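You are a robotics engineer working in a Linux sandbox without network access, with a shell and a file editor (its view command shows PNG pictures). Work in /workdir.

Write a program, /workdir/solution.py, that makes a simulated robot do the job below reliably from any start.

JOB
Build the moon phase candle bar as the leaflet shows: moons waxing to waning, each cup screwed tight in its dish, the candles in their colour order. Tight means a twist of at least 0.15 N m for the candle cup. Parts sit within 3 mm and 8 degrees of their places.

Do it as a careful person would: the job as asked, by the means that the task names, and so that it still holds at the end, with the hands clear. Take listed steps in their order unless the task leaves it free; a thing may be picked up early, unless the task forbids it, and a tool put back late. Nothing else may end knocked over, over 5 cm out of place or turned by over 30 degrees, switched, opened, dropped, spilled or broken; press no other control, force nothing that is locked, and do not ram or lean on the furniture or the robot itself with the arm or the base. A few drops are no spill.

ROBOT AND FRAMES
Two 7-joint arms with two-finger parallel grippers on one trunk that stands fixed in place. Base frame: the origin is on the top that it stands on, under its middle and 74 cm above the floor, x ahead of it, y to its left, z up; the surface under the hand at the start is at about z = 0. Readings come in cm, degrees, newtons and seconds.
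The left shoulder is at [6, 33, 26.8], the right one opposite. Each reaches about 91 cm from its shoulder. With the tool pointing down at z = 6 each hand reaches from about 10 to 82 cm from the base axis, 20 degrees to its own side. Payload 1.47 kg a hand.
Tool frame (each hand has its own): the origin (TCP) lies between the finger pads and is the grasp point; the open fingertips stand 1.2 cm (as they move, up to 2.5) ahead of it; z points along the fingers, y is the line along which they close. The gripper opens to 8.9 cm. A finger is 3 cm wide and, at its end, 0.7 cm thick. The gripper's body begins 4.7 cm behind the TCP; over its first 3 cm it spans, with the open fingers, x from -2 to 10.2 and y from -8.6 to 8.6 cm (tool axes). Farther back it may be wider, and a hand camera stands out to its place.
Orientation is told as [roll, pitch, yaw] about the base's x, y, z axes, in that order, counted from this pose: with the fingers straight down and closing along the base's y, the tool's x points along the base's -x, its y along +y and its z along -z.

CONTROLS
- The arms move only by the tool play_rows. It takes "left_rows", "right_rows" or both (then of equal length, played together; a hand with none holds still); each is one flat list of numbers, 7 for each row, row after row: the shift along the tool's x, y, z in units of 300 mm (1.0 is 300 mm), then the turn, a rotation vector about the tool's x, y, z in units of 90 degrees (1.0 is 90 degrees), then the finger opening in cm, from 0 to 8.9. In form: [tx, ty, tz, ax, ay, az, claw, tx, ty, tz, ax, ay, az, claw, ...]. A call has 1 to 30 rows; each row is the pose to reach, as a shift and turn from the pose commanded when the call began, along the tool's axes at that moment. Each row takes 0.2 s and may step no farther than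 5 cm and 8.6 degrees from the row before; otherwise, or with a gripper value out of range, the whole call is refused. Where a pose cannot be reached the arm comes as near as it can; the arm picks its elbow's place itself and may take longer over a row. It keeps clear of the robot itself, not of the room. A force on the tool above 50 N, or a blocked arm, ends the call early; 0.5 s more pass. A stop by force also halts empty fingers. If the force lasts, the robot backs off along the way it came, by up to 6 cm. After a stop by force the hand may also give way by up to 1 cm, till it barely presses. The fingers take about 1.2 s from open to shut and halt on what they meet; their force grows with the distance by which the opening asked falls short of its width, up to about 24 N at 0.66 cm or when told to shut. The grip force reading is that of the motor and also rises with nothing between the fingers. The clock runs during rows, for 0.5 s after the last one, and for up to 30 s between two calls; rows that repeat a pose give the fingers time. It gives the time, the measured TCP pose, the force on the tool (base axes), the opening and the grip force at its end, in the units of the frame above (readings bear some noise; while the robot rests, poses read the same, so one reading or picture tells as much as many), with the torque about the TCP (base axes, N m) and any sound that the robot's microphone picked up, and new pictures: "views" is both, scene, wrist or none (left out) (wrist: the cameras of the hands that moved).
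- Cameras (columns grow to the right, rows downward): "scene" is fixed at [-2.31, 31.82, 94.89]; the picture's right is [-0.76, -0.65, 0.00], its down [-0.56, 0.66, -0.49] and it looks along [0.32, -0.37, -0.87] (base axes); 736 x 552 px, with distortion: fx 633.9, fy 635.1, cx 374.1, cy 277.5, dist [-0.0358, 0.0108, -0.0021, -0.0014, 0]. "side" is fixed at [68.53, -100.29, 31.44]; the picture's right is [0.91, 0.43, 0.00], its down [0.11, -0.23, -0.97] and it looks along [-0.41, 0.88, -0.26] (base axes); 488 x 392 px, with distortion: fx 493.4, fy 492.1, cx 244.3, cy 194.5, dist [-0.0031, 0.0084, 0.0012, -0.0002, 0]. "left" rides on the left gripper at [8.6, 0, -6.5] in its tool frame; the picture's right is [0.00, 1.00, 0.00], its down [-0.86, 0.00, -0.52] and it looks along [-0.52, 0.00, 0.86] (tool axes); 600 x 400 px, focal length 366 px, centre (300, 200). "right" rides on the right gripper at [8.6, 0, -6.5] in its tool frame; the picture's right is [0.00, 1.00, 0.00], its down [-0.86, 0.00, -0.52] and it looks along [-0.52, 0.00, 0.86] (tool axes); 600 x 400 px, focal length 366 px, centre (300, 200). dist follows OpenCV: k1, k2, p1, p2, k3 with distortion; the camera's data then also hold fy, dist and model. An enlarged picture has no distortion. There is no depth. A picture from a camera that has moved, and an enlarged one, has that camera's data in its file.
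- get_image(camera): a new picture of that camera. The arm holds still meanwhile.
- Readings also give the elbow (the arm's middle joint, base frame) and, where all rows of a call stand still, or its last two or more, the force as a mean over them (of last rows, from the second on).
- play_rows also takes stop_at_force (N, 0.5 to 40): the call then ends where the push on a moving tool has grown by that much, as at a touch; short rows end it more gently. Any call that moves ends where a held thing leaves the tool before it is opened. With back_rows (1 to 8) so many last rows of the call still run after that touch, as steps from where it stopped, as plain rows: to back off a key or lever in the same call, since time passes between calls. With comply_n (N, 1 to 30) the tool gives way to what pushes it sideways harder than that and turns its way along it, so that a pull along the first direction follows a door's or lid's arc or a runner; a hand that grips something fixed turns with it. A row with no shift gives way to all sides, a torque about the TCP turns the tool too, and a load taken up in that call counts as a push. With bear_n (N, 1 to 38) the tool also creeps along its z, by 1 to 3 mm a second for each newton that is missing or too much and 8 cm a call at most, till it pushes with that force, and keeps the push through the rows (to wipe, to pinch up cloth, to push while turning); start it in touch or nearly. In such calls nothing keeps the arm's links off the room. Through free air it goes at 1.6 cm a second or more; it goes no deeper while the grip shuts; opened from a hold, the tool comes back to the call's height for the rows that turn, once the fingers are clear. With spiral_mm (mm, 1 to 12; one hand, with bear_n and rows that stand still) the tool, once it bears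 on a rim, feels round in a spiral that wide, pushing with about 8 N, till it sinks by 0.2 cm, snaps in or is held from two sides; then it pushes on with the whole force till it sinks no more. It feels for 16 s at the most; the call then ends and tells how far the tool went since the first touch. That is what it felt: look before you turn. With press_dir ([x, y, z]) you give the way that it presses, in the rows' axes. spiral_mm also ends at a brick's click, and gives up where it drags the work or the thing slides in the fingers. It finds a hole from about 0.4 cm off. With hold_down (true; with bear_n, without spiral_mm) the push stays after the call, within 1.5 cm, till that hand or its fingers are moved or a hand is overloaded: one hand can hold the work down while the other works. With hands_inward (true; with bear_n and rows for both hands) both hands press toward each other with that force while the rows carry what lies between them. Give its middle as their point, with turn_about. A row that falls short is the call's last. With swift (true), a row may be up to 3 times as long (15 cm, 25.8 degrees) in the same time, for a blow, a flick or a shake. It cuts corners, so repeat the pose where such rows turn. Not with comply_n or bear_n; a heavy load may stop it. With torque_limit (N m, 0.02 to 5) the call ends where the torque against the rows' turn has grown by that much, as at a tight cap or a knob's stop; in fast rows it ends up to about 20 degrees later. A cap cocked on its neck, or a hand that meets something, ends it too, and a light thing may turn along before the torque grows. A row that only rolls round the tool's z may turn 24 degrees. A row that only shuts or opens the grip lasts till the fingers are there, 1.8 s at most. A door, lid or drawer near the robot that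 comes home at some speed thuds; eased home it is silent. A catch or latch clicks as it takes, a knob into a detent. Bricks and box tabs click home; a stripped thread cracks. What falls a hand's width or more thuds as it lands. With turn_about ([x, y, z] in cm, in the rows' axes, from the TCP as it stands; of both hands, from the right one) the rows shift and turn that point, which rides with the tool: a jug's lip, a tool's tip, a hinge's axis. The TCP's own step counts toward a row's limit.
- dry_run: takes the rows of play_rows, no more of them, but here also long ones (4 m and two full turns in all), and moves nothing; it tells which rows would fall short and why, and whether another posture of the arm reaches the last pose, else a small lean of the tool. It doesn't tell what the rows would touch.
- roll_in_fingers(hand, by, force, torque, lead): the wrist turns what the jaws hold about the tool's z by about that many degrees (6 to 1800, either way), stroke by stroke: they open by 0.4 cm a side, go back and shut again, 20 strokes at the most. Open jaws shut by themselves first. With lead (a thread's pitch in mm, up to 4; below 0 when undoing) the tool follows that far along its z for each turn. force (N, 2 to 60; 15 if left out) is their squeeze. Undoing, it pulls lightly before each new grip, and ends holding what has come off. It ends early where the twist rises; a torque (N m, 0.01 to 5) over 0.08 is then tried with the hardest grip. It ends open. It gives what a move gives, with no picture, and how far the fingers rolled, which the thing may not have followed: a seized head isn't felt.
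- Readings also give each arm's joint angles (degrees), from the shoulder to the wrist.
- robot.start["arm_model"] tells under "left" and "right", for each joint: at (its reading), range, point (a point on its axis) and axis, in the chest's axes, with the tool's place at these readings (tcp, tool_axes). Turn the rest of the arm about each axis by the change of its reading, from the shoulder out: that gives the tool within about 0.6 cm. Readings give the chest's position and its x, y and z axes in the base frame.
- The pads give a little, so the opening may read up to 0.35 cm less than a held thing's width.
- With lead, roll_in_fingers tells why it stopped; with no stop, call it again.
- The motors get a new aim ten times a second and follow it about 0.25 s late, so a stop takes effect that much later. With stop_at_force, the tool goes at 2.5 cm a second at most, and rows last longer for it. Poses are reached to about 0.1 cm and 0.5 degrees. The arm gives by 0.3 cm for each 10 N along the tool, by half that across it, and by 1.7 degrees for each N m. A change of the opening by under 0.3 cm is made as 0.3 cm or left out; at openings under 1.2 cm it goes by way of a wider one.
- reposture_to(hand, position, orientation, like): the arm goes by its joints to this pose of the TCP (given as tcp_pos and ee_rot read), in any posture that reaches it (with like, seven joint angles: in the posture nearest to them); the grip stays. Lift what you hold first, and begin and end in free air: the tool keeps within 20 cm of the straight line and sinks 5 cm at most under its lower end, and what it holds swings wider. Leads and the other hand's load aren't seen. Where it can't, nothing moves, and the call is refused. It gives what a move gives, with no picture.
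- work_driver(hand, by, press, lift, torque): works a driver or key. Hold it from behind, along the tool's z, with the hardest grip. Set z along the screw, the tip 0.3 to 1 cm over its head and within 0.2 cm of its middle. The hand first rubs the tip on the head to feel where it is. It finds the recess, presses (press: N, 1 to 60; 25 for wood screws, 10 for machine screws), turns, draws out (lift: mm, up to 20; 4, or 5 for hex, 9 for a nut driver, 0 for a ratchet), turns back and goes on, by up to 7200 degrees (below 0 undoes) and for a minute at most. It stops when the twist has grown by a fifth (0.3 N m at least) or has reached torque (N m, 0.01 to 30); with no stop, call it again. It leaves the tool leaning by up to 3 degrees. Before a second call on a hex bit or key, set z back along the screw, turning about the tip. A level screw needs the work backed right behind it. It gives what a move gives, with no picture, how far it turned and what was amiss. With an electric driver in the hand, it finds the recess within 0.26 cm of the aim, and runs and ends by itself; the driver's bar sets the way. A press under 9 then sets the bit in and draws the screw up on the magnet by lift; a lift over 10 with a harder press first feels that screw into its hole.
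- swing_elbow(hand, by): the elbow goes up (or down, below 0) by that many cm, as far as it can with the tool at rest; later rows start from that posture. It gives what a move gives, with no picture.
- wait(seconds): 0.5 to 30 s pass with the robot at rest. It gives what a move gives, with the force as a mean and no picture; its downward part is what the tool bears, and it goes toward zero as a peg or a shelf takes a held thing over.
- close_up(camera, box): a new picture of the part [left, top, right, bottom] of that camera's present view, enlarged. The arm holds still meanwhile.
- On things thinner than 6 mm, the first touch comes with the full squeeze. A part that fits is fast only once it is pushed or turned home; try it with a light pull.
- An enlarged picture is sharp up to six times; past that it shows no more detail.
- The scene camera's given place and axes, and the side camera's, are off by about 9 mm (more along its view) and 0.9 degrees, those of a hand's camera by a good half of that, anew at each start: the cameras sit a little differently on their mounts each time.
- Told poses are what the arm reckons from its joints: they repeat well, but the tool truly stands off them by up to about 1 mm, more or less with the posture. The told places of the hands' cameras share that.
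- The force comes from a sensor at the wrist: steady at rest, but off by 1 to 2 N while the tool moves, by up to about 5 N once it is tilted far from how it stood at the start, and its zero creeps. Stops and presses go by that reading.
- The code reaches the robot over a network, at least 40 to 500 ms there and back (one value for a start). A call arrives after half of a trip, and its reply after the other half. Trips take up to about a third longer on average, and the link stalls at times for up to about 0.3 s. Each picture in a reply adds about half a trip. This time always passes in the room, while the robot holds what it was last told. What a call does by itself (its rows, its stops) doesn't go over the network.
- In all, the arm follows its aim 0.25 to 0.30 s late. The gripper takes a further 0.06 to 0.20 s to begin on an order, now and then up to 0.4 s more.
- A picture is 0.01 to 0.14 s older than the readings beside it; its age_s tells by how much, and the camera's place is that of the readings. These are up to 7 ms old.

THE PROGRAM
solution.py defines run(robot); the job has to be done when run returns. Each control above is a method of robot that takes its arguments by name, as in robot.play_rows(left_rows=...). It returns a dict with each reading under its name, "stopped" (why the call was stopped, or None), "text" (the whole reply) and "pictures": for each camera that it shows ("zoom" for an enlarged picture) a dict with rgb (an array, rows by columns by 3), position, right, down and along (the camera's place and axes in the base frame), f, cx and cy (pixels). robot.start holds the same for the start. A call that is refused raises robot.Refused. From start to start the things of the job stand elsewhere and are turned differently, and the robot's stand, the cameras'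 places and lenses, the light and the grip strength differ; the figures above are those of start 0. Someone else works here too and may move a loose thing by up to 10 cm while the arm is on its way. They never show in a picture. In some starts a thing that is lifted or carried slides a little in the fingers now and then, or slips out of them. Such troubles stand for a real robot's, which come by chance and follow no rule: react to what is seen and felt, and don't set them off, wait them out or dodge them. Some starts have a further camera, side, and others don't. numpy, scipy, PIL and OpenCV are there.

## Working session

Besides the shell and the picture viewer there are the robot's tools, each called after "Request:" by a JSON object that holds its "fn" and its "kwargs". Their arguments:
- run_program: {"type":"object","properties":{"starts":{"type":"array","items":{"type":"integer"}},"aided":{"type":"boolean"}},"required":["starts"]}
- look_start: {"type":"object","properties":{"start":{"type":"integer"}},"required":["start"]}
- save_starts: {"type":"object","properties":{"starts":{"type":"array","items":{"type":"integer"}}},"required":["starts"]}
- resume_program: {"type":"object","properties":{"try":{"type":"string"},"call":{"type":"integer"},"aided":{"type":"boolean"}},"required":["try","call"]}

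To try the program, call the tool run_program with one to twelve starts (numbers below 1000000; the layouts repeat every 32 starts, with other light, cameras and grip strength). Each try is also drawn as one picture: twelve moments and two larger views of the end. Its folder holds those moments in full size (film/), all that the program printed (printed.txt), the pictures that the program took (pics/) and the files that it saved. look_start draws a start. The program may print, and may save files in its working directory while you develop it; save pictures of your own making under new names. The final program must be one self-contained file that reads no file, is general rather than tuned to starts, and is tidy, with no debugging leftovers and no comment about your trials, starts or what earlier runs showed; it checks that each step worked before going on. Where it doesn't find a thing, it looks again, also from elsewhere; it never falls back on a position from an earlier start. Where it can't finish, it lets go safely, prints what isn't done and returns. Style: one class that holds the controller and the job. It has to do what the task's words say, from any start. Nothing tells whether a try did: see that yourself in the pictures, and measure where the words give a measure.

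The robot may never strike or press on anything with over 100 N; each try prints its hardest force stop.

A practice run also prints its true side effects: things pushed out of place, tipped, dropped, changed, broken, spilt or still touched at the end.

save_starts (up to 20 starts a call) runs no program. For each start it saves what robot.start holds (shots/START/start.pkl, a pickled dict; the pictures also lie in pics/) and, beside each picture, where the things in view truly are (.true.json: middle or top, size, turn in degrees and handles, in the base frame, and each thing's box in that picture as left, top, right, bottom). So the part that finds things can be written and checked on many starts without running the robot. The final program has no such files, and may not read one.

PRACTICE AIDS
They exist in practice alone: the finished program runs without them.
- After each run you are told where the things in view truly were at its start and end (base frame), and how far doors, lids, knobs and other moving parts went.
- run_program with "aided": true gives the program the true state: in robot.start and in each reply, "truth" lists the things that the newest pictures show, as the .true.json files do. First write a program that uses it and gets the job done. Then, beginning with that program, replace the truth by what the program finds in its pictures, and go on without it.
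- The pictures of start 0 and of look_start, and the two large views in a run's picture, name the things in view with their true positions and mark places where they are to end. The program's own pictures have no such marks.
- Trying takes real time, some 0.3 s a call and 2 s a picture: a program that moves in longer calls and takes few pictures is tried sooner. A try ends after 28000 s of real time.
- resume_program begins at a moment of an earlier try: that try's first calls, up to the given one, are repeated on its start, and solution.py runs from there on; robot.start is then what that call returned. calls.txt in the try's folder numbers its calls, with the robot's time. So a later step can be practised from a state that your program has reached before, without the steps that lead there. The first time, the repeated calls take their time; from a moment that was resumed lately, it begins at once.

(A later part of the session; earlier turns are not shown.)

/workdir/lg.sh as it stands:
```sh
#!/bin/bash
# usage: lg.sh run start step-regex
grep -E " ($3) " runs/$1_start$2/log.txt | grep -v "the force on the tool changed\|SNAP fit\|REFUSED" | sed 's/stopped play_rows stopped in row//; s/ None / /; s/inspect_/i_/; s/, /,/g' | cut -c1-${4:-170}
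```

```bash
cd /workdir; ./lg.sh 041 78 cup2 200 | grep -v "SNAP\|vias" | head -40; echo; ./lg.sh 041 85 candle2 220 | head -22
```

```text
449 t851 cup2 sight i_cup cup [15.55,-35.17,1.2] ax [-0.33,0.94,0.0] d [-0.09,0.01] score 0.92
451 t854 cup2 sight i_cup cup [15.61,-35.15,1.2] ax [-0.33,0.95,0.0] d [0.06,0.02] score 0.89
451 t854 cup2 stage to [30.0,-48.0,1.55] ax [0.0,0.0,1.0]
451 t854 cup2 take right cup cost 3.66 tilt 55.0 q [-55,39,-3,127,-167,-69,2]
458 t867 cup2 BLOCKED right the arm cannot get down there [-53,40,-5,127,-166,-69,0] -> [-55,39,-3,127,-167,-69,2]
458 t867 cup2 stage to [30.0,-48.0,1.55] ax [0.0,0.0,1.0]
458 t867 cup2 take right cup cost 3.92 tilt 55.0 q [-146,70,81,147,-36,93,-119]
467 t884 cup2 BLOCKED right the arm cannot get down there [-146,69,81,147,-35,93,-120] -> [-146,70,81,147,-36,93,-119]
467 t884 cup2 stage to [30.0,-48.0,1.55] ax [0.0,0.0,1.0]
467 t884 cup2 take right cup cost 5.96 tilt 55.0 q [63,-89,-101,132,138,-87,81]
480 t911 cup2 BLOCKED right the arm cannot get down there [64,-86,-103,132,140,-85,78] -> [63,-89,-101,132,138,-87,81]
480 t911 cup2 stage to [30.0,-48.0,1.55] ax [0.0,0.0,1.0]
480 t911 cup2 take right cup cost 6.25 tilt 45.0 q [2,-14,-58,158,3,72,-161]
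487 t926 cup2 BLOCKED right the arm cannot get down there [2,-14,-58,158,2,72,-162] -> [2,-14,-58,158,3,72,-161]
487 t926 cup2 stage to [30.0,-48.0,1.55] ax [0.0,0.0,1.0]
487 t926 cup2 take right cup cost 7.45 tilt -25.0 q [57,-76,-77,158,132,-76,-78]
492 t938 cup2 BLOCKED right the arm cannot get down there [56,-74,-77,158,133,-74,-80] -> [57,-76,-77,158,132,-76,-78]
492 t938 cup2 stage to [30.0,-40.0,1.2] ax [0.5,0.87,0.0]
492 t938 cup2 take right cup cost 8.52 tilt 43.08 q [-43,-5,0,155,10,76,-152]
498 t954 cup2 BLOCKED right the arm cannot get down there [-40,-5,-2,155,10,76,-152] -> [-43,-5,0,155,10,76,-152]
498 t954 cup2 SETBACK the arm cannot get down there
542 t1006 cup2 bar d [-0.03,-0.02] -0.01
542 t1006 cup2 stock 20 4s cagr(36,-11)71 caye(36,-6)69 care(36,-16)68 cabl(37,-1)75 cu(16,-35)85 cu(18,-48)80
547 t1019 cup2 sight i_cup cup [15.53,-35.16,1.2] ax [-0.32,0.95,0.0] d [-0.1,-0.06] score 0.93
549 t1021 cup2 sight i_cup cup [15.59,-35.13,1.2] ax [-0.31,0.95,0.0] d [0.06,0.03] score 0.9
549 t1021 cup2 stage to [30.0,-40.0,1.55] ax [0.0,0.0,1.0]
549 t1021 cup2 take right cup cost 11.98 tilt 55.0 q [-56,39,-2,127,-167,-68,2]
556 t1040 cup2 BLOCKED right the arm cannot get down there [-54,40,-5,127,-166,-69,0] -> [-56,39,-2,127,-167,-68,2]
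556 t1040 cup2 stage to [30.0,-40.0,1.55] ax [0.0,0.0,1.0]
556 t1040 cup2 take right cup cost 12.25 tilt 55.0 q [-147,70,81,147,-36,93,-119]
564 t1064 cup2 BLOCKED right the arm cannot get down there [-147,69,81,147,-35,93,-120] -> [-147,70,81,147,-36,93,-119]
564 t1064 cup2 stage to [30.0,-50.0,1.2] ax [0.0,1.0,0.0]
564 t1064 cup2 take right cup cost 13.56 tilt 46.14 q [-26,35,-14,128,-167,-69,15]
575 t1098 cup2 BLOCKED right the arm cannot get down there [-24,35,-15,128,-166,-69,14] -> [-26,35,-14,128,-167,-69,15]
575 t1098 cup2 stage to [30.0,-40.0,1.55] ax [0.0,0.0,1.0]
575 t1098 cup2 take right cup cost 14.27 tilt 55.0 q [62,-89,-101,133,138,-87,81]
584 t1124 cup2 BLOCKED right the arm cannot get down there [63,-86,-103,132,140,-85,79] -> [62,-89,-101,133,138,-87,81]
584 t1124 cup2 stage to [30.0,-50.0,1.2] ax [0.0,1.0,0.0]
584 t1124 cup2 take right cup cost 14.31 tilt 45.0 q [-1,-14,-56,158,3,72,-162]
591 t1144 cup2 BLOCKED right the arm cannot get down there [-1,-14,-56,158,3,72,-161] -> [-1,-14,-56,158,3,72,-162]

628 t1359 candle2 SNAP real 3194
628 t1359 candle2 take right candle red cost 0.0 tilt 0.0 q [18,-20,0,149,0,51,3]
629 t1361 candle2 vias 1
633 t1363 candle2 sight take candle red [37.94,-22.52,0.6] ax [0.0,0.0,1.0] d [-0.58,0.03] score 0.76
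637 t1372 candle2 held w 1.29
638 t1372 candle2 vias 1
642 t1374 candle2 bar d [-0.04,0.05] -0.05
644 t1379 candle2 lower 1.58 F [-0.1,0.0,1.2]
645 t1381 candle2 press {} 1.58 off [0.08,0.08]
646 t1398 candle2 spiral text ['the right tool went since the first touch: [-0.02,0.27,-0.13]']
646 t1398 candle2 press {'spiral_mm': 3} 1.44 off [0.05,0.33]
649 t1401 candle2 bar d [0.03,0.01] -0.09
649 t1401 candle2 shows ('candle',2) [0.0]
649 t1401 candle2 vias 1
652 t1405 candle2 bar d [0.01,0.05] -0.06
652 t1405 candle2 shows ('candle',2) [0.06]
652 t1405 candle2 vias 1
655 t1409 candle2 bar d [-0.11,-0.06] 0.26
655 t1409 candle2 shows ('candle',2) [0.07]
655 t1409 candle2 SETBACK the candle is not seen in its place
657 t1412 candle2 SNAP survey
682 t1439 candle2 vias 1
```

```bash
cd /workdir; grep -nE "SETBACK|BLOCKED|left the tool|room|BAR FAILED|sight failed|sound" runs/041_start{99,83,84,64,65,66,68,69}/log.txt | sed 's/runs.041_start//; s/.log.txt//' | cut -c1-170
```

```text
99:111:247 t383 dish0 SETBACK the dish is not in the hand
99:210:483 t902 cup1 BLOCKED right the arm cannot get there [72, -64, 47, 153, -62, 55, -71] -> [42, -72, 66, 165, -109, -55, -20]
99:219:491 t930 cup1 BLOCKED right the arm cannot get there [111, -62, 9, 140, -19, 54, -17] -> [158, -8, -4, 161, 131, -34, 125]
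99:228:503 t958 cup1 BLOCKED right the arm cannot get there [134, -44, 50, 172, -31, 84, -71] -> [139, -24, 0, 167, -40, 48, -87]
83:127:269 t472 dish2 BLOCKED right the arm cannot get down there [-60, -31, -29, 167, 158, -43, -99] -> [-64, -30, -26, 166, 161, -42, -103]
83:198:408 t812 cup1 SETBACK the cup is not in the hand
84:186:360 t626 cup1 BLOCKED right the arm cannot get there [41, -77, 52, 170, 59, 80, 118] -> [46, -74, 56, 173, 61, 74, 120]
65:96:222 t425 dish0 SETBACK the dish is not in the hand
65:240:525 t1227 cup2 BLOCKED left the arm cannot get there [94, -58, -52, 171, 147, -42, -45] -> [97, -59, -54, 172, 149, -44, -45]
65:281:613 t1504 cup3 SETBACK the hand met something on its way to the cup
66:183:374 t752 cup0 stopped roll_in_fingers the arm has no room for the strokes [19.77, -19.21, 6.59] F [0.3, -0.3, 0.5] w 2.21
68:196:395 t828 cup1 stopped play_rows stopped in row 6 (left hand): the held thing left the tool; the comman [48.07, 53.99, 7.57] F [-0.2, 0.1, 0.0] w 1.65
68:197:395 t828 cup1 SETBACK the cup is not in the hand
68:233:511 t1142 cup2 sight failed 0.0
68:234:511 t1142 cup2 SETBACK the cup is not where it was
69:111:228 t410 dish0 BLOCKED left the arm cannot get down there [78, -31, -29, 166, 158, -43, 84] -> [76, -29, -28, 166, 160, -42, 81]
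69:114:234 t421 dish0 BLOCKED left the arm cannot get down there [77, -30, -28, 166, 159, -42, -98] -> [76, -29, -28, 166, 160, -42, -99]
69:247:491 t1105 cup2 stopped roll_in_fingers the arm has no room for the strokes [23.24, -22.11, 6.64] F [-1.1, 0.0, 0.6] w 2.2
69:255:502 t1124 cup2 BLOCKED right the arm cannot get there [-37, -102, 56, 167, 62, 108, -22] -> [-42, -108, 57, 166, 62, 116, -26]
69:262:505 t1129 cup2 BLOCKED right the arm cannot get there [-38, -102, 57, 166, 61, 110, -49] -> [-43, -108, 57, 165, 62, 116, -56]
```

```bash
cd /workdir && wc -l src/*.py && cat src/a_head.py src/b_control.py
```

```text
  197 src/a_head.py
  363 src/b_control.py
  247 src/c_vision.py
   97 src/d_stock.py
  180 src/e_survey.py
  393 src/f_job.py
 1477 total
"""Builds the moon phase candle bar: seven moons, four dishes, four cups and four candles.

Lengths are in cm and angles in degrees. A pose is a 4 x 4 matrix in the robot's base frame.
Everything is found with the two hand cameras, whose mounts are calibrated on the bar first.
"""
from contextlib import suppress
from itertools import product
from types import SimpleNamespace

import cv2
import numpy as np
from scipy.optimize import least_squares
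from scipy.spatial.transform import Rotation

HANDS = ('left', 'right')
UP = np.array([0.0, 0.0, 1.0])
TOOL_DOWN = np.diag([-1.0, 1.0, -1.0, 1.0])


def shift(x=0.0, y=0.0, z=0.0):
    pose = np.eye(4)
    pose[:3, 3] = x, y, z
    return pose


def turn(x=0.0, y=0.0, z=0.0):
    pose = np.eye(4)
    pose[:3, :3] = Rotation.from_rotvec([x, y, z], degrees=True).as_matrix()
    return pose


def apply(pose, points):
    return np.asarray(points, float) @ pose[:3, :3].T + pose[:3, 3]


def inverse(pose):
    return np.linalg.inv(pose)


def rotvec(pose):
    return Rotation.from_matrix(pose[..., :3, :3]).as_rotvec(degrees=True)


def bearing(vector):
    return np.degrees(np.arctan2(vector[..., 1], vector[..., 0]))


def wrap(angle):
    return (angle + 180) % 360 - 180


def yawed(pose, angle):
    """The pose turned about the upright through its origin."""
    return shift(*pose[:3, 3]) @ turn(z=angle) @ shift(*-pose[:3, 3]) @ pose


def hand_pose(point, azimuth, tilt=0.0):
    """Fingers down at the point, the camera on the side of the azimuth and raised by the tilt."""
    return shift(*point) @ turn(z=azimuth + 180) @ TOOL_DOWN @ turn(y=tilt)


def fingertip(opening):
    """How far the fingertips stand ahead of the TCP."""
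    return np.sqrt(30.25 - (opening / 2 - 0.9) ** 2) - 3.0


def pinch(point, azimuth, tilt, width, floor):
    """The tool pose that has the point between the pads and the fingers' lowest corner at the floor's height."""
    side, lean, height = (1 if tilt >= 0 else -1), np.radians(abs(tilt) + 1e-6), point[2] - floor
    behind = (min(height / np.tan(lean), 3 / np.cos(lean) - height * np.tan(lean)) - height * np.tan(lean)) / 2
    corner = apply(shift(*point) @ turn(z=azimuth), [-side * behind, 0, -height])
    return hand_pose(corner, azimuth, tilt) @ shift(1.5 * side, 0, -fingertip(width))


CAMERA_MOUNT = shift(8.62, 0, -6.46) @ turn(z=90) @ turn(x=-31.12)


def lattice(x, y, z, pitch):
    """Points that fill the box with these ranges."""
    axes = [np.linspace(a, b, int(np.ceil(abs(b - a) / pitch)) + 1) for a, b in (x, y, z)]
    return np.stack(np.meshgrid(*axes), -1).reshape(-1, 3)


def finger_boxes(opening):
    """The two fingers as boxes in the tool frame."""
    tip, inner = fingertip(opening), opening / 2
    return [((-1.5, 1.5), (side * inner, side * (inner + thick)), (tip - back, tip - front))
            for side in (1, -1) for thick, front, back in ((0.7, 0, 1.0), (1.35, 1.0, 4.1), (1.9, 4.1, 5.1))]


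def hand_spheres(opening):
    """Rows of x, y, z and radius that cover the hand and its camera, in the tool frame."""
    tip = fingertip(opening)
    parts = [(lattice(*box, 1.4 if i % 3 == 1 else 1.0), 0.2 if i % 3 else 0.1) for i, box in enumerate(finger_boxes(opening))]
    for x, side in product((-0.5, 0.5), (1, -1)):
        knuckle = [x, side * (5.3 + 0.37 * opening), tip - 6.6 - 0.18 * opening]
        parts += [(np.linspace([x, side * (opening / 2 + 1.8), tip - 5.3], knuckle, 6), 0.25),
                  (np.linspace(knuckle, [x, side * 5, -6.5 - 0.3 * opening], 4), 0.3)]
    parts += [(lattice((-x, x), (-y, y), (z, z), 2.1), 1.0) for x, y, z in
              ((1.6, 4.2, -5.6), (1.9, 4.2, -7.6), (2.1, 4.0, -9.8), (2.4, 3.8, -12), (2.7, 3.5, -14.5))]
    parts += [(lattice((-4.4, -4.4), (-0.9, 0.9), (-11.4, -9.5), 2), 1.4),
              (np.linspace([4.5, 0, -12.3], [7.5, 0, -10], 3), 0.9), ([[9.35, 0, -8.55]], 2.2)]
    return np.vstack([np.c_[points, np.full(len(points), radius)] for points, radius in parts])


class Setback(Exception):
    """A step did not work out; it may be tried again after a fresh look."""


class Blocked(Setback):
    """The arm cannot take the planned posture; another one may do."""


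CELL = 0.25
MAP_ORIGIN = np.array([-20.0, -100.0])
MAP_SHAPE = (440, 800)
MAP_POINTS = np.float32(np.dstack([*(MAP_ORIGIN[:, None, None] + CELL * np.indices(MAP_SHAPE)), np.ones(MAP_SHAPE)]))


def circle(radius, z=0.0, number=24):
    angles = np.linspace(0, 2 * np.pi, number, endpoint=False)
    return np.c_[radius * np.cos(angles), radius * np.sin(angles), np.full(number, z)]


def ramp(values, zero, one):
    return np.clip((values - zero) / (one - zero), 0, 1)


def block(length, width, low, high):
    return lattice((-length / 2, length / 2), (-width / 2, width / 2), (low, high), 1000)


def cylinder(radius, low, high):
    return np.vstack([circle(radius, low), circle(radius, high)])


def moon_shape(terminator):
    """A foot and a disc, in slices. The origin is under the foot; the round side faces +x."""
    angles = np.radians(np.linspace(-90, 90, 13))
    rims = [[[x, y, 2.8 + 2.5 * np.sin(angle)] for x in 2.5 * np.cos(angle) * np.array([1, terminator])
             for y in (-0.4, 0.4)] for angle in angles]
    return [block(2.8, 0.9, 0, 0.65)] + [np.array(a + b) for a, b in zip(rims, rims[1:])]


BAR_TOP = 2.2
BAR = lattice((-21, 21), (-6, 5.6), (0, BAR_TOP), 50)
RACK_TOP = 2.0
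SLOTS = [shift(5.8 * (i - 3), 3.4, BAR_TOP) for i in range(7)]
STUDS = [shift(10 * (i - 1.5), -2.6, BAR_TOP) for i in range(4)]
MOONS = {'crescent': moon_shape(0.4), 'half': moon_shape(0.0), 'gibbous': moon_shape(-0.48), 'full': moon_shape(-1.0)}
DISH_RIM = circle(2.6, 1.1, 48)
CANDLE_TIP = np.vstack([circle(0.65, 9.2), circle(0.2, 10)])
SHAPES = {'dish': [DISH_RIM], 'cup': [cylinder(1.2, -1.55, 1.55)], 'candle': [np.vstack([circle(0.65, 1.6), CANDLE_TIP])], **MOONS}
HIDDEN = {'moon': [block(1.6, 0.7, -1.1, 0)], 'dish': [cylinder(2.6, 0, 1.1)], 'cup': [],
          'candle': [cylinder(0.65, 0, 1.6), cylinder(0.1, 10, 11)]}
COLOURS = ('green', 'yellow', 'red', 'blue')
PHASES = ('crescent', 'half', 'gibbous', 'full', 'gibbous', 'half', 'crescent')
SLOT_HOLE = block(1.92, 0.87, -0.08, -0.08)
STUD = cylinder(0.27, 0.05, 1.12)
MAST_FOOT = [cylinder(4.7, 0, 4.5), block(7, 7, 4.5, 7.5), lattice((-10, 7.3), (-2.7, 2.7), (8.5, 10.6), 1000),
             cylinder(3.6, 8.5, 13) - [7.5, 0, 0]]
MAST = [np.vstack([circle(1.7, z) - [0.2 * z - 1.7, 0, 0] for z in (low, low + 8)]) for low in range(10, 58, 8)]


def make_part(kind, sort, pose):
    """A moon's sort is its phase and a candle's its colour. The shape is what shows of the body; a cup's z points to its socket."""
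    shape = SHAPES[sort if kind == 'moon' else kind]
    return SimpleNamespace(kind=kind, sort=sort, pose=pose, shape=shape, body=shape + HIDDEN[kind],
                           colour={'moon': 'gold', 'dish': 'grey', 'cup': 'brass'}.get(kind, sort), score=0.0, known=False)


def moved(part, pose):
    return make_part(part.kind, part.sort, pose)


def middle(part):
    points = apply(part.pose, np.vstack(part.shape))
    return (points.min(0) + points.max(0)) / 2


def standing(part):
    return abs(part.pose[2, 2]) > 0.7


PLACES = {('moon', i): make_part('moon', PHASES[i], SLOTS[i] @ turn(z=180 * (i > 3))) for i in range(7)}
PLACES.update({('dish', i): make_part('dish', None, STUDS[i]) for i in range(4)})
PLACES.update({('cup', i): make_part('cup', None, STUDS[i] @ shift(z=1.84)) for i in range(4)})
PLACES.update({('candle', i): make_part('candle', COLOURS[i], STUDS[i] @ shift(z=1.68)) for i in range(4)})
DEPTHS = {'moon': 1.1, 'dish': 1.2, 'cup': 0.6, 'candle': 1.7}
WIDTHS = {'moon': 0.8, 'dish': 5.2, 'cup': 2.4, 'candle': 1.3}
HOLDS = {'moon': [(3.6, 1.8), (4.4, 3.7)], 'dish': [(0.7, 0.25)], 'cup': [(0.75, -0.1)], 'candle': [(8.0, 5.9)]}
BENEATH = {'cup': 'dish', 'candle': 'cup'}
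THREAD = 0.3
TWIST = 0.22
HOVER = 7.0
SPARE = 1.1
LEVELS = np.array([1.2, 2.2, 2.5, 3.5, 4.6, 5.7, 7.6, 10.6, 11.7, 15, 21, 30, 90])


class CandleBar:
    """The controller and the job."""

    def __init__(self, robot):
        self.robot = robot
        self.reading = robot.start
        self.arms = [self.describe_arm(name) for name in HANDS]
        column = [cylinder(6.5, 0, 1.5)] + [cylinder(5, z, z + 6) for z in range(1, 30, 6)]
        self.uprights = MAST_FOOT + MAST + [apply(shift(*arm.shoulder[:2]), piece) for arm in self.arms for piece in column]
        self.bar = self.leaflet = None
        self.parts = []
        self.done = set()
        self.misses = []
        self.features, self.view_count = {}, 0
        self.random = np.random.default_rng(0)
        self.stale = False
        self.patience = 25
        self.clutter = np.zeros(MAP_SHAPE, np.float32)
        self.levels = []
        self.map_obstacles()

    # ------------------------------------------------------------------ kinematics

    def describe_arm(self, name):
        model = self.reading['arm_model'][name]
        chest, tool = shift(*self.reading['chest position']), shift(*model['tcp'])
        chest[:3, :3] = np.transpose(self.reading['chest axes'])
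        tool[:3, :3] = np.transpose(model['tool_axes'])
        axes = np.array(model['axis']) @ chest[:3, :3].T
        arm = SimpleNamespace(name=name, axes=axes / np.linalg.norm(axes, axis=1, keepdims=True),
                              points=apply(chest, model['point']), at=np.array(model['at']),
                              limits=np.array(model['range']), tool=chest @ tool, mount=CAMERA_MOUNT,
                              claw=8.9, load=None, parked=False, sweeps=0)
        arm.shoulder = arm.points[0]
        arm.side = np.sign(arm.shoulder[1])
        arm.aim = self.pose(arm)
        return arm

    def pose(self, arm):
        pose = shift(*self.reading[arm.name + '_tcp_pos'])
        pose[:3, :3] = Rotation.from_euler('xyz', self.reading[arm.name + '_ee_rot'], degrees=True).as_matrix()
        return pose @ TOOL_DOWN

    def joints(self, arm):
        return np.array(self.reading[arm.name + '_joint angles'], float)

    def width(self, arm):
        return self.reading[arm.name + '_grip_width']

    def forward(self, arm, joints):
        """Tool poses, joint axes and joint points for rows of joint angles."""
        carried = np.tile(np.eye(4), (len(joints), 1, 1))
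        axes, points = [], []
        for axis, point, angle in zip(arm.axes, arm.points, np.radians(joints - arm.at).T):
            axes.append(carried[:, :3, :3] @ axis)
            points.append(carried[:, :3, :3] @ point + carried[:, :3, 3])
            carried[:, :3, :3] = carried[:, :3, :3] @ Rotation.from_rotvec(angle[:, None] * axis).as_matrix()
            carried[:, :3, 3] = points[-1] - carried[:, :3, :3] @ point
        return carried @ arm.tool, np.stack(axes, 1), np.stack(points, 1)

    def solve(self, arm, goals, seeds):
        """Joint angles near the seeds that reach the goal poses, and by how much they miss them."""
        joints = seeds.copy()
        for step in range(32):
            tools, axes, points = self.forward(arm, joints)
            error = np.c_[goals[:, :3, 3] - tools[:, :3, 3], 25 * np.radians(rotvec(goals @ inverse(tools)))]
            jacobian = np.concatenate([np.cross(axes, tools[:, None, :3, 3] - points), 25 * axes], 2)
            excess = joints - np.clip(joints, arm.limits[:, 0] + 8, arm.limits[:, 1] - 8)
            stiff, pull = 300 * (excess != 0), np.array([0, 0, 1, 0, 0.3, 0, 0]) * (step < 24)
            matrix = jacobian @ jacobian.transpose(0, 2, 1) + np.eye(7) * (1 + pull + stiff)[:, None]
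            push = jacobian @ error[..., None] + np.radians(pull * (seeds - joints) - stiff * excess)[..., None]
            change = np.degrees(np.linalg.solve(matrix, push)[..., 0])
            joints += change * 15 / np.maximum(15, abs(change).max(1, keepdims=True))
        return joints, np.linalg.norm(error, axis=1)

    def seeds(self, arm, goals, flip):
        """Elbow-up postures; a flipped wrist (1 or -1) reaches close to the arm's own column."""
        sense = np.sign(arm.axes[0, 2])
        heading = bearing(goals[:, :3, 3] - arm.shoulder)
        camera = bearing(goals[:, :3, 1]) + 90
        seeds = np.tile([0.0, -12, 0, 150, 165 * flip, -32 if flip else 40, 0], (len(goals), 1))
        seeds[:, 0] = sense * heading
        seeds[:, 6] = wrap(sense * (heading - camera) - seeds[:, 4])
        return seeds

    # ------------------------------------------------------------------ obstacles

    @staticmethod
    def cells(points):
        """Row and column of the map cells under these points."""
        index = np.rint((np.asarray(points)[..., :2] - MAP_ORIGIN) / CELL).astype(int)
        return np.clip(index[..., 0], 0, MAP_SHAPE[0] - 1), np.clip(index[..., 1], 0, MAP_SHAPE[1] - 1)

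    def paint(self, chart, points, value):
        """Fills the hull of the points in a map."""
        corners = np.stack(self.cells(points)[::-1], -1).astype(np.int32)
        cv2.fillConvexPoly(chart, cv2.convexHull(corners), float(value))

    def placed(self):
        return [self.target(key) for key in self.done]

    def map_obstacles(self, without=None):
        """Keeps, for each level, the distance to the nearest thing at least that high."""
        solids = [apply(shift(*arm.shoulder[:2]), circle(6.5, 2.2)) for arm in self.arms]
        solids += MAST_FOOT + [lattice((-20, 1.5), (-2, 2), (90, 90), 30)]
        if self.bar is not None:
            solids += [apply(self.bar, BAR)] + [apply(self.bar @ stud, STUD) for stud in STUDS]
            solids += [apply(self.leaflet, lattice((0.55 * low - 0.5, 21), (-21.5, 21.5), (high, high), 50))
                       for low, high in zip(np.r_[0, LEVELS], LEVELS[:-1])]
            solids += [apply(part.pose, np.vstack(part.body)) for part in self.parts + self.placed() if part is not without]
        heights = np.zeros(MAP_SHAPE, np.float32)
        for points in sorted(solids, key=lambda points: points[:, 2].max()):
            self.paint(heights, points, points[:, 2].max())
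        heights = np.searchsorted(LEVELS + 0.06, np.maximum(heights, self.clutter)) + (heights + self.clutter > 0)
        self.levels = [(LEVELS[level - 1], CELL * cv2.distanceTransform(np.uint8(heights < level), cv2.DIST_L2, 5))
                       for level in np.unique(heights[heights > 0])]

    def room(self, spheres):
        """The gaps between spheres and the things on the table; the fingertips' small spheres may skim over them."""
        row, column = self.cells(spheres)
        z, radius = spheres[..., 2], spheres[..., 3]
        trust = np.where(radius < 0.3, 25, 1)
        gaps = trust * z
        for height, distance in self.levels:
            gaps = np.minimum(gaps, np.hypot(distance[row, column], trust * np.maximum(z - height, 0)))
        return gaps - radius

    def link_spheres(self, arm, joints):
        """Spheres over the upper arm, and over the forearm and the wrist."""
        tools, axes, points = self.forward(arm, joints)
        shoulder, elbow, wrist, flange = points[:, 0], points[:, 3], points[:, 5], points[:, 6]

        def chain(start, end, number, radius):
            centres = np.linspace(start, end, number, axis=1)
            return np.concatenate([centres, np.full((*centres.shape[:2], 1), radius)], 2)

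        upper = [chain(shoulder, shoulder - 6 * arm.side * axes[:, 1], 2, 5.5), chain(shoulder, elbow, 6, 5.5)]
        lower = [chain(elbow, wrist, 7, 5.5), chain(flange + 10 * (flange - tools[:, :3, 3]) / 15.3, flange, 4, 4.7)]
        return np.concatenate(upper, 1), np.concatenate(lower, 1)

    @staticmethod
    def carried_spheres(tools, spheres):
        centres = spheres[:, :3] @ tools[:, :3, :3].transpose(0, 2, 1) + tools[:, None, :3, 3]
        return np.concatenate([centres, np.broadcast_to(spheres[:, 3:], (*centres.shape[:2], 1))], 2)

    def clearance(self, arm, joints, spheres, other_too=False):
        """For each posture, the least gap of the arm and the tool's spheres to the table's things and the robot."""
        def gaps(ours, theirs):
            distance = np.linalg.norm(ours[:, :, None, :3] - theirs[:, None, :, :3], axis=3)
            return (distance - ours[:, :, None, 3] - theirs[:, None, :, 3]).min((1, 2))

        hand = self.carried_spheres(self.forward(arm, joints)[0], spheres)
        upper, lower = self.link_spheres(arm, joints)
        other = self.other(arm)
        fixed = [[*each.shoulder[:2], z, 6.0] for each in self.arms for z in range(3, 24, 4)]
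        fixed += [[*other.shoulder + [0, 0, z], 13.0] for z in (0, 10)]
        if other_too:
            posture = self.joints(other)[None]
            fixed += list(np.concatenate(self.link_spheres(other, posture), 1)[0])
            fixed += [[*point, 7.0] for point in apply(self.pose(other), [[0, 0, -3], [6, 0, -8], [0, 0, -10]])]
        moving = np.concatenate([hand, lower], 1)
        return np.min([self.room(np.concatenate([hand, lower, upper[:, 4:]], 1)).min(1),
                       gaps(moving, np.array(fixed)[None]), gaps(hand, upper),
                       gaps(lower[:, -4:], upper[:, :5])], 0)

    def other(self, arm):
        return self.arms[arm is self.arms[0]]

    def plan(self, arm, routes, opening, margin=0.1):
        """The cost and the first posture of each route, a list of poses whose last is the tightest."""
        routes, spheres = np.array(routes), hand_spheres(opening)
        costs, postures = np.full(len(routes), np.inf), np.zeros((len(routes), 7))
        gaps = np.min([self.room(self.carried_spheres(poses, spheres)).min(1) for poses in routes.swapaxes(0, 1)], 0)
        reach = np.linalg.norm(routes[:, -1, :2, 3] - arm.shoulder[:2], axis=1)
        for flip in (0, 1, -1):
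            open_ = np.flatnonzero((gaps > margin) & (reach < (27 if flip else 88)))
            if not len(open_):
                continue
            joints, cost = self.seeds(arm, routes[open_, -1], flip), np.zeros(len(open_))
            for poses in routes[open_].swapaxes(0, 1)[::-1]:
                before = joints
                joints, miss = self.solve(arm, poses, joints)
                gap = self.clearance(arm, joints, spheres)
                strain = (((joints[:, 2] / 70) ** 2 + (joints[:, 6] / 160) ** 6 + np.maximum(0, 3 - joints[:, 3] / 20))
                          + 1.5 * abs(flip) + 3 * np.maximum(0, 1 - (gap - margin) / 2.5) ** 2)
                jump = cost.any() and abs(joints - before)[:, 3:6].max(1) > 70
                cost = np.maximum(cost, np.where((miss < 0.08) & (gap > margin) & ~np.asarray(jump), strain + 1e-6, np.inf))
            cost += sum(8 * (abs(joints - posture).max(1) < 25) for each, posture in self.misses if each is arm)
            better = cost < costs[open_]
            costs[open_[better]], postures[open_[better]] = cost[better], joints[better]
        return costs, postures

    # ------------------------------------------------------------------ motion

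    def call(self, control, **arguments):
        reply = getattr(self.robot, control)(**arguments)
        if 'left_tcp_pos' in reply:
            self.reading = reply
        return reply

    def rows(self, arm, goal, step, hold=0):
        way = inverse(arm.aim) @ goal
        offset, rotation = way[:3, 3], rotvec(way)
        number = int(np.clip(np.ceil(max(np.linalg.norm(offset) / step, np.linalg.norm(rotation) / 8)), 1, 30 - hold))
        shares = np.minimum(np.arange(1, number + hold + 1) / number, 1)
        flat = [float(value) for share in shares for value in (*offset * share / 30, *rotation * share / 90, arm.claw)]
        return {arm.name + '_rows': flat}

    def move(self, arm, goal, step=3.0, hold=0, **options):
        """Goes straight to the goal; tells whether something stopped the move."""
        stopped = self.call('play_rows', **self.rows(arm, goal, step, hold), **options)['stopped']
        astray = np.linalg.norm(self.pose(arm)[:3, 3] - goal[:3, 3]) > 1.0
        arm.aim = self.pose(arm) if stopped or astray else goal
        return bool(stopped) or astray

    def rise(self, arm, height, **options):
        return self.move(arm, shift(z=height) @ arm.aim, **options)

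    def grip(self, arm, opening):
        arm.claw = opening
        self.move(arm, arm.aim)
        return self.width(arm)

    def reposture(self, arm, goal, joints):
        angles = Rotation.from_matrix((goal @ TOOL_DOWN)[:3, :3]).as_euler('xyz', degrees=True)
        try:
            reply = self.call('reposture_to', hand=arm.name, position=goal[:3, 3].tolist(),
                              orientation=angles.tolist(), like=joints.tolist())
        except self.robot.Refused:
            return False
        arm.aim = goal
        if reply['stopped'] or np.linalg.norm(self.pose(arm)[:3, 3] - goal[:3, 3]) > 1.0:
            arm.aim = self.pose(arm)
            raise Setback('the arm was stopped on its way')
        return True

    def find_way(self, arm, joints):
        """Postures to pass through, the given one last, so that the arm and its load stay clear."""
        spheres = hand_spheres(self.width(arm))
        if arm.load:
            spheres = np.vstack([spheres, np.pad(apply(arm.load.pose, np.vstack(arm.load.body)), [(0, 0), (0, 1)])])
        spheres[:, 3] = np.maximum(spheres[:, 3], 0.3)
        ends = np.array([self.joints(arm), joints])
        tools, end_gaps = self.forward(arm, ends)[0], self.clearance(arm, ends, spheres, True)

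        def farthest(start, end):
            """The last clear posture over the table on this line; near the ends, less room is asked for."""
            path = np.linspace(start, end, int(abs(end - start).max() / 3) + 2)
            points = self.forward(arm, path)[0][:, :3, 3]
            away = np.linalg.norm(points[:, None] - tools[:, :3, 3], axis=2)
            tight = self.clearance(arm, path, spheres, True) < np.minimum(margin, (end_gaps - 0.3 + 0.1 * away).min(1))
            tight |= (abs(points - [25, 0, 24]) > [37, 76, 26]).any(1) & (away.min(1) > 15)
            return path[max(0, tight.argmax() - 2)] if tight.any() else end

        ways, hints = [list(ends)], []
        for height in (20, 32):
            raised = tools.copy()
            raised[:, 2, 3] = np.maximum(raised[:, 2, 3] + 5, height)
            first, last = self.solve(arm, raised, ends)[0]
            ways += [[ends[0], *stops, joints] for stops in ([first], [last], [first, last])]
            hints += [first, last]
        for margin in (2.5, 1.2):
            way = next((way for way in ways if all(farthest(a, b) is b for a, b in zip(way, way[1:]))), None)
            way = way or self.explore(arm, ends, hints, farthest)
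            if way:
                return way[1:]
        raise self.blocked(arm, joints, 'there is no free way')

    def explore(self, arm, ends, hints, farthest):
        """Grows a random tree of clear moves from either end till the two meet, and straightens the way found."""
        typical = np.array([[0, -25, 0, 115, 0, 90, 0], *ends])
        trees = [[[end]] for end in ends]
        for attempt in range(500):
            order = trees[::(1, -1)[attempt % 2]]
            if attempt < len(hints):
                aim = hints[attempt]
            elif attempt % 3:
                aim = self.random.normal(order[0][self.random.integers(len(order[0]))][-1], 20)
            else:
                aim = self.random.uniform(typical.min(0) - 25, typical.max(0) + 25)
            aim = np.clip(aim, arm.limits[:, 0] + 8, arm.limits[:, 1] - 8)
            for tree in order:
                branch = min(tree, key=lambda branch: np.linalg.norm(branch[-1] - aim))
                aim = farthest(branch[-1], aim)
                if np.array_equal(aim, branch[-1]):
                    break
                tree.append(branch + [aim])
            if trees[0][-1][-1] is trees[1][-1][-1]:
                rest, way = trees[0][-1][1:] + trees[1][-1][-2::-1], [ends[0]]
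                while rest:
                    index = next((i for i in range(len(rest))[::-1] if farthest(way[-1], rest[i]) is rest[i]), 0)
                    way, rest = way + [rest[index]], rest[index + 1:]
                return way
        return None

    def blocked(self, arm, joints, why):
        """Notes a posture that later plans are to avoid."""
        self.misses.append((arm, joints))
        return Blocked(why)

    @staticmethod
    def insist(action):
        """Repeats an action that plans its own way, as long as it is only blocked."""
        for _ in range(6):
            try:
                return action()
            except Blocked as blocked:
                why = str(blocked)
        raise Setback(why)

    def swing(self, arm, start, end, goal=None, depth=5):
        """Goes from one posture to the next, in pieces so short that the robot has no other way to choose."""
        tools = self.forward(arm, np.linspace(start, end, 9))[0]
        bulge = np.linalg.norm(tools[:, :3, 3] - np.linspace(tools[0, :3, 3], tools[-1, :3, 3], 9), axis=1).max()
        sag = tools[[0, -1], 2, 3].min() - tools[:, 2, 3].min()
        lean = np.linalg.norm(tools[:, :3, 2] - np.linspace(tools[0, :3, 2], tools[-1, :3, 2], 9), axis=1).max()
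        short = bulge < 7 and sag < 3 and lean < (0.15 if arm.load else 0.6)
        if (short or not depth) and self.reposture(arm, tools[-1] if goal is None else goal, end):
            return True
        halfway = (start + end) / 2
        return depth > 0 and self.swing(arm, start, halfway, None, depth - 1) and self.swing(arm, halfway, end, goal, depth - 1)

    def emerge(self, arm):
        """Raises a hand that stands where the map, to be safe, has something."""
        points = hand_spheres(self.width(arm)) * [1, 1, 1, 0]
        for _ in range(4):
            if self.room(self.carried_spheres(arm.aim[None], points)).min() <= 0:
                self.rise(arm, 4)

    def travel(self, arm, goal, joints, then=None):
        """Takes the arm through free air to the goal, in the posture given, and makes sure that it can go on from there."""
        if not self.other(arm).parked and arm.parked:
            self.park(self.other(arm))
        self.emerge(arm)
        stops = self.find_way(arm, joints)
        arm.parked = False
        if not all(self.swing(arm, self.joints(arm), stop, goal if stop is stops[-1] else None) for stop in stops):
            raise self.blocked(arm, joints, 'the arm cannot get there')
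        if then is not None and 'fall short' in self.call('dry_run', **self.rows(arm, then, 1.0))['text']:
            raise self.blocked(arm, joints, 'the arm cannot get down there')

    def go(self, arm, goals, penalties=0.0):
        """Travels to the handiest of these poses."""
        def attempt():
            costs, postures = self.plan(arm, [[goal] for goal in goals], self.width(arm), margin=1.0)
            best = np.argmin(costs + penalties)
            if costs[best] == np.inf:
                raise Setback('a pose is out of reach')
            self.travel(arm, goals[best], postures[best])

        self.insist(attempt)

    def around(self, arm, heading, reach, height, tilt=0.0):
        """A pose at that reach from the arm's column; the heading counts outward from straight ahead."""
        azimuth = arm.side * heading
        return hand_pose(apply(shift(*arm.shoulder[:2]) @ turn(z=azimuth), [reach, 0, height]), azimuth, tilt)

    def park(self, arm):
        arm.parked = False
        self.go(arm, [self.around(arm, heading, 36, 36) for heading in (70, 100)], [0, 2])
        arm.parked = True
```

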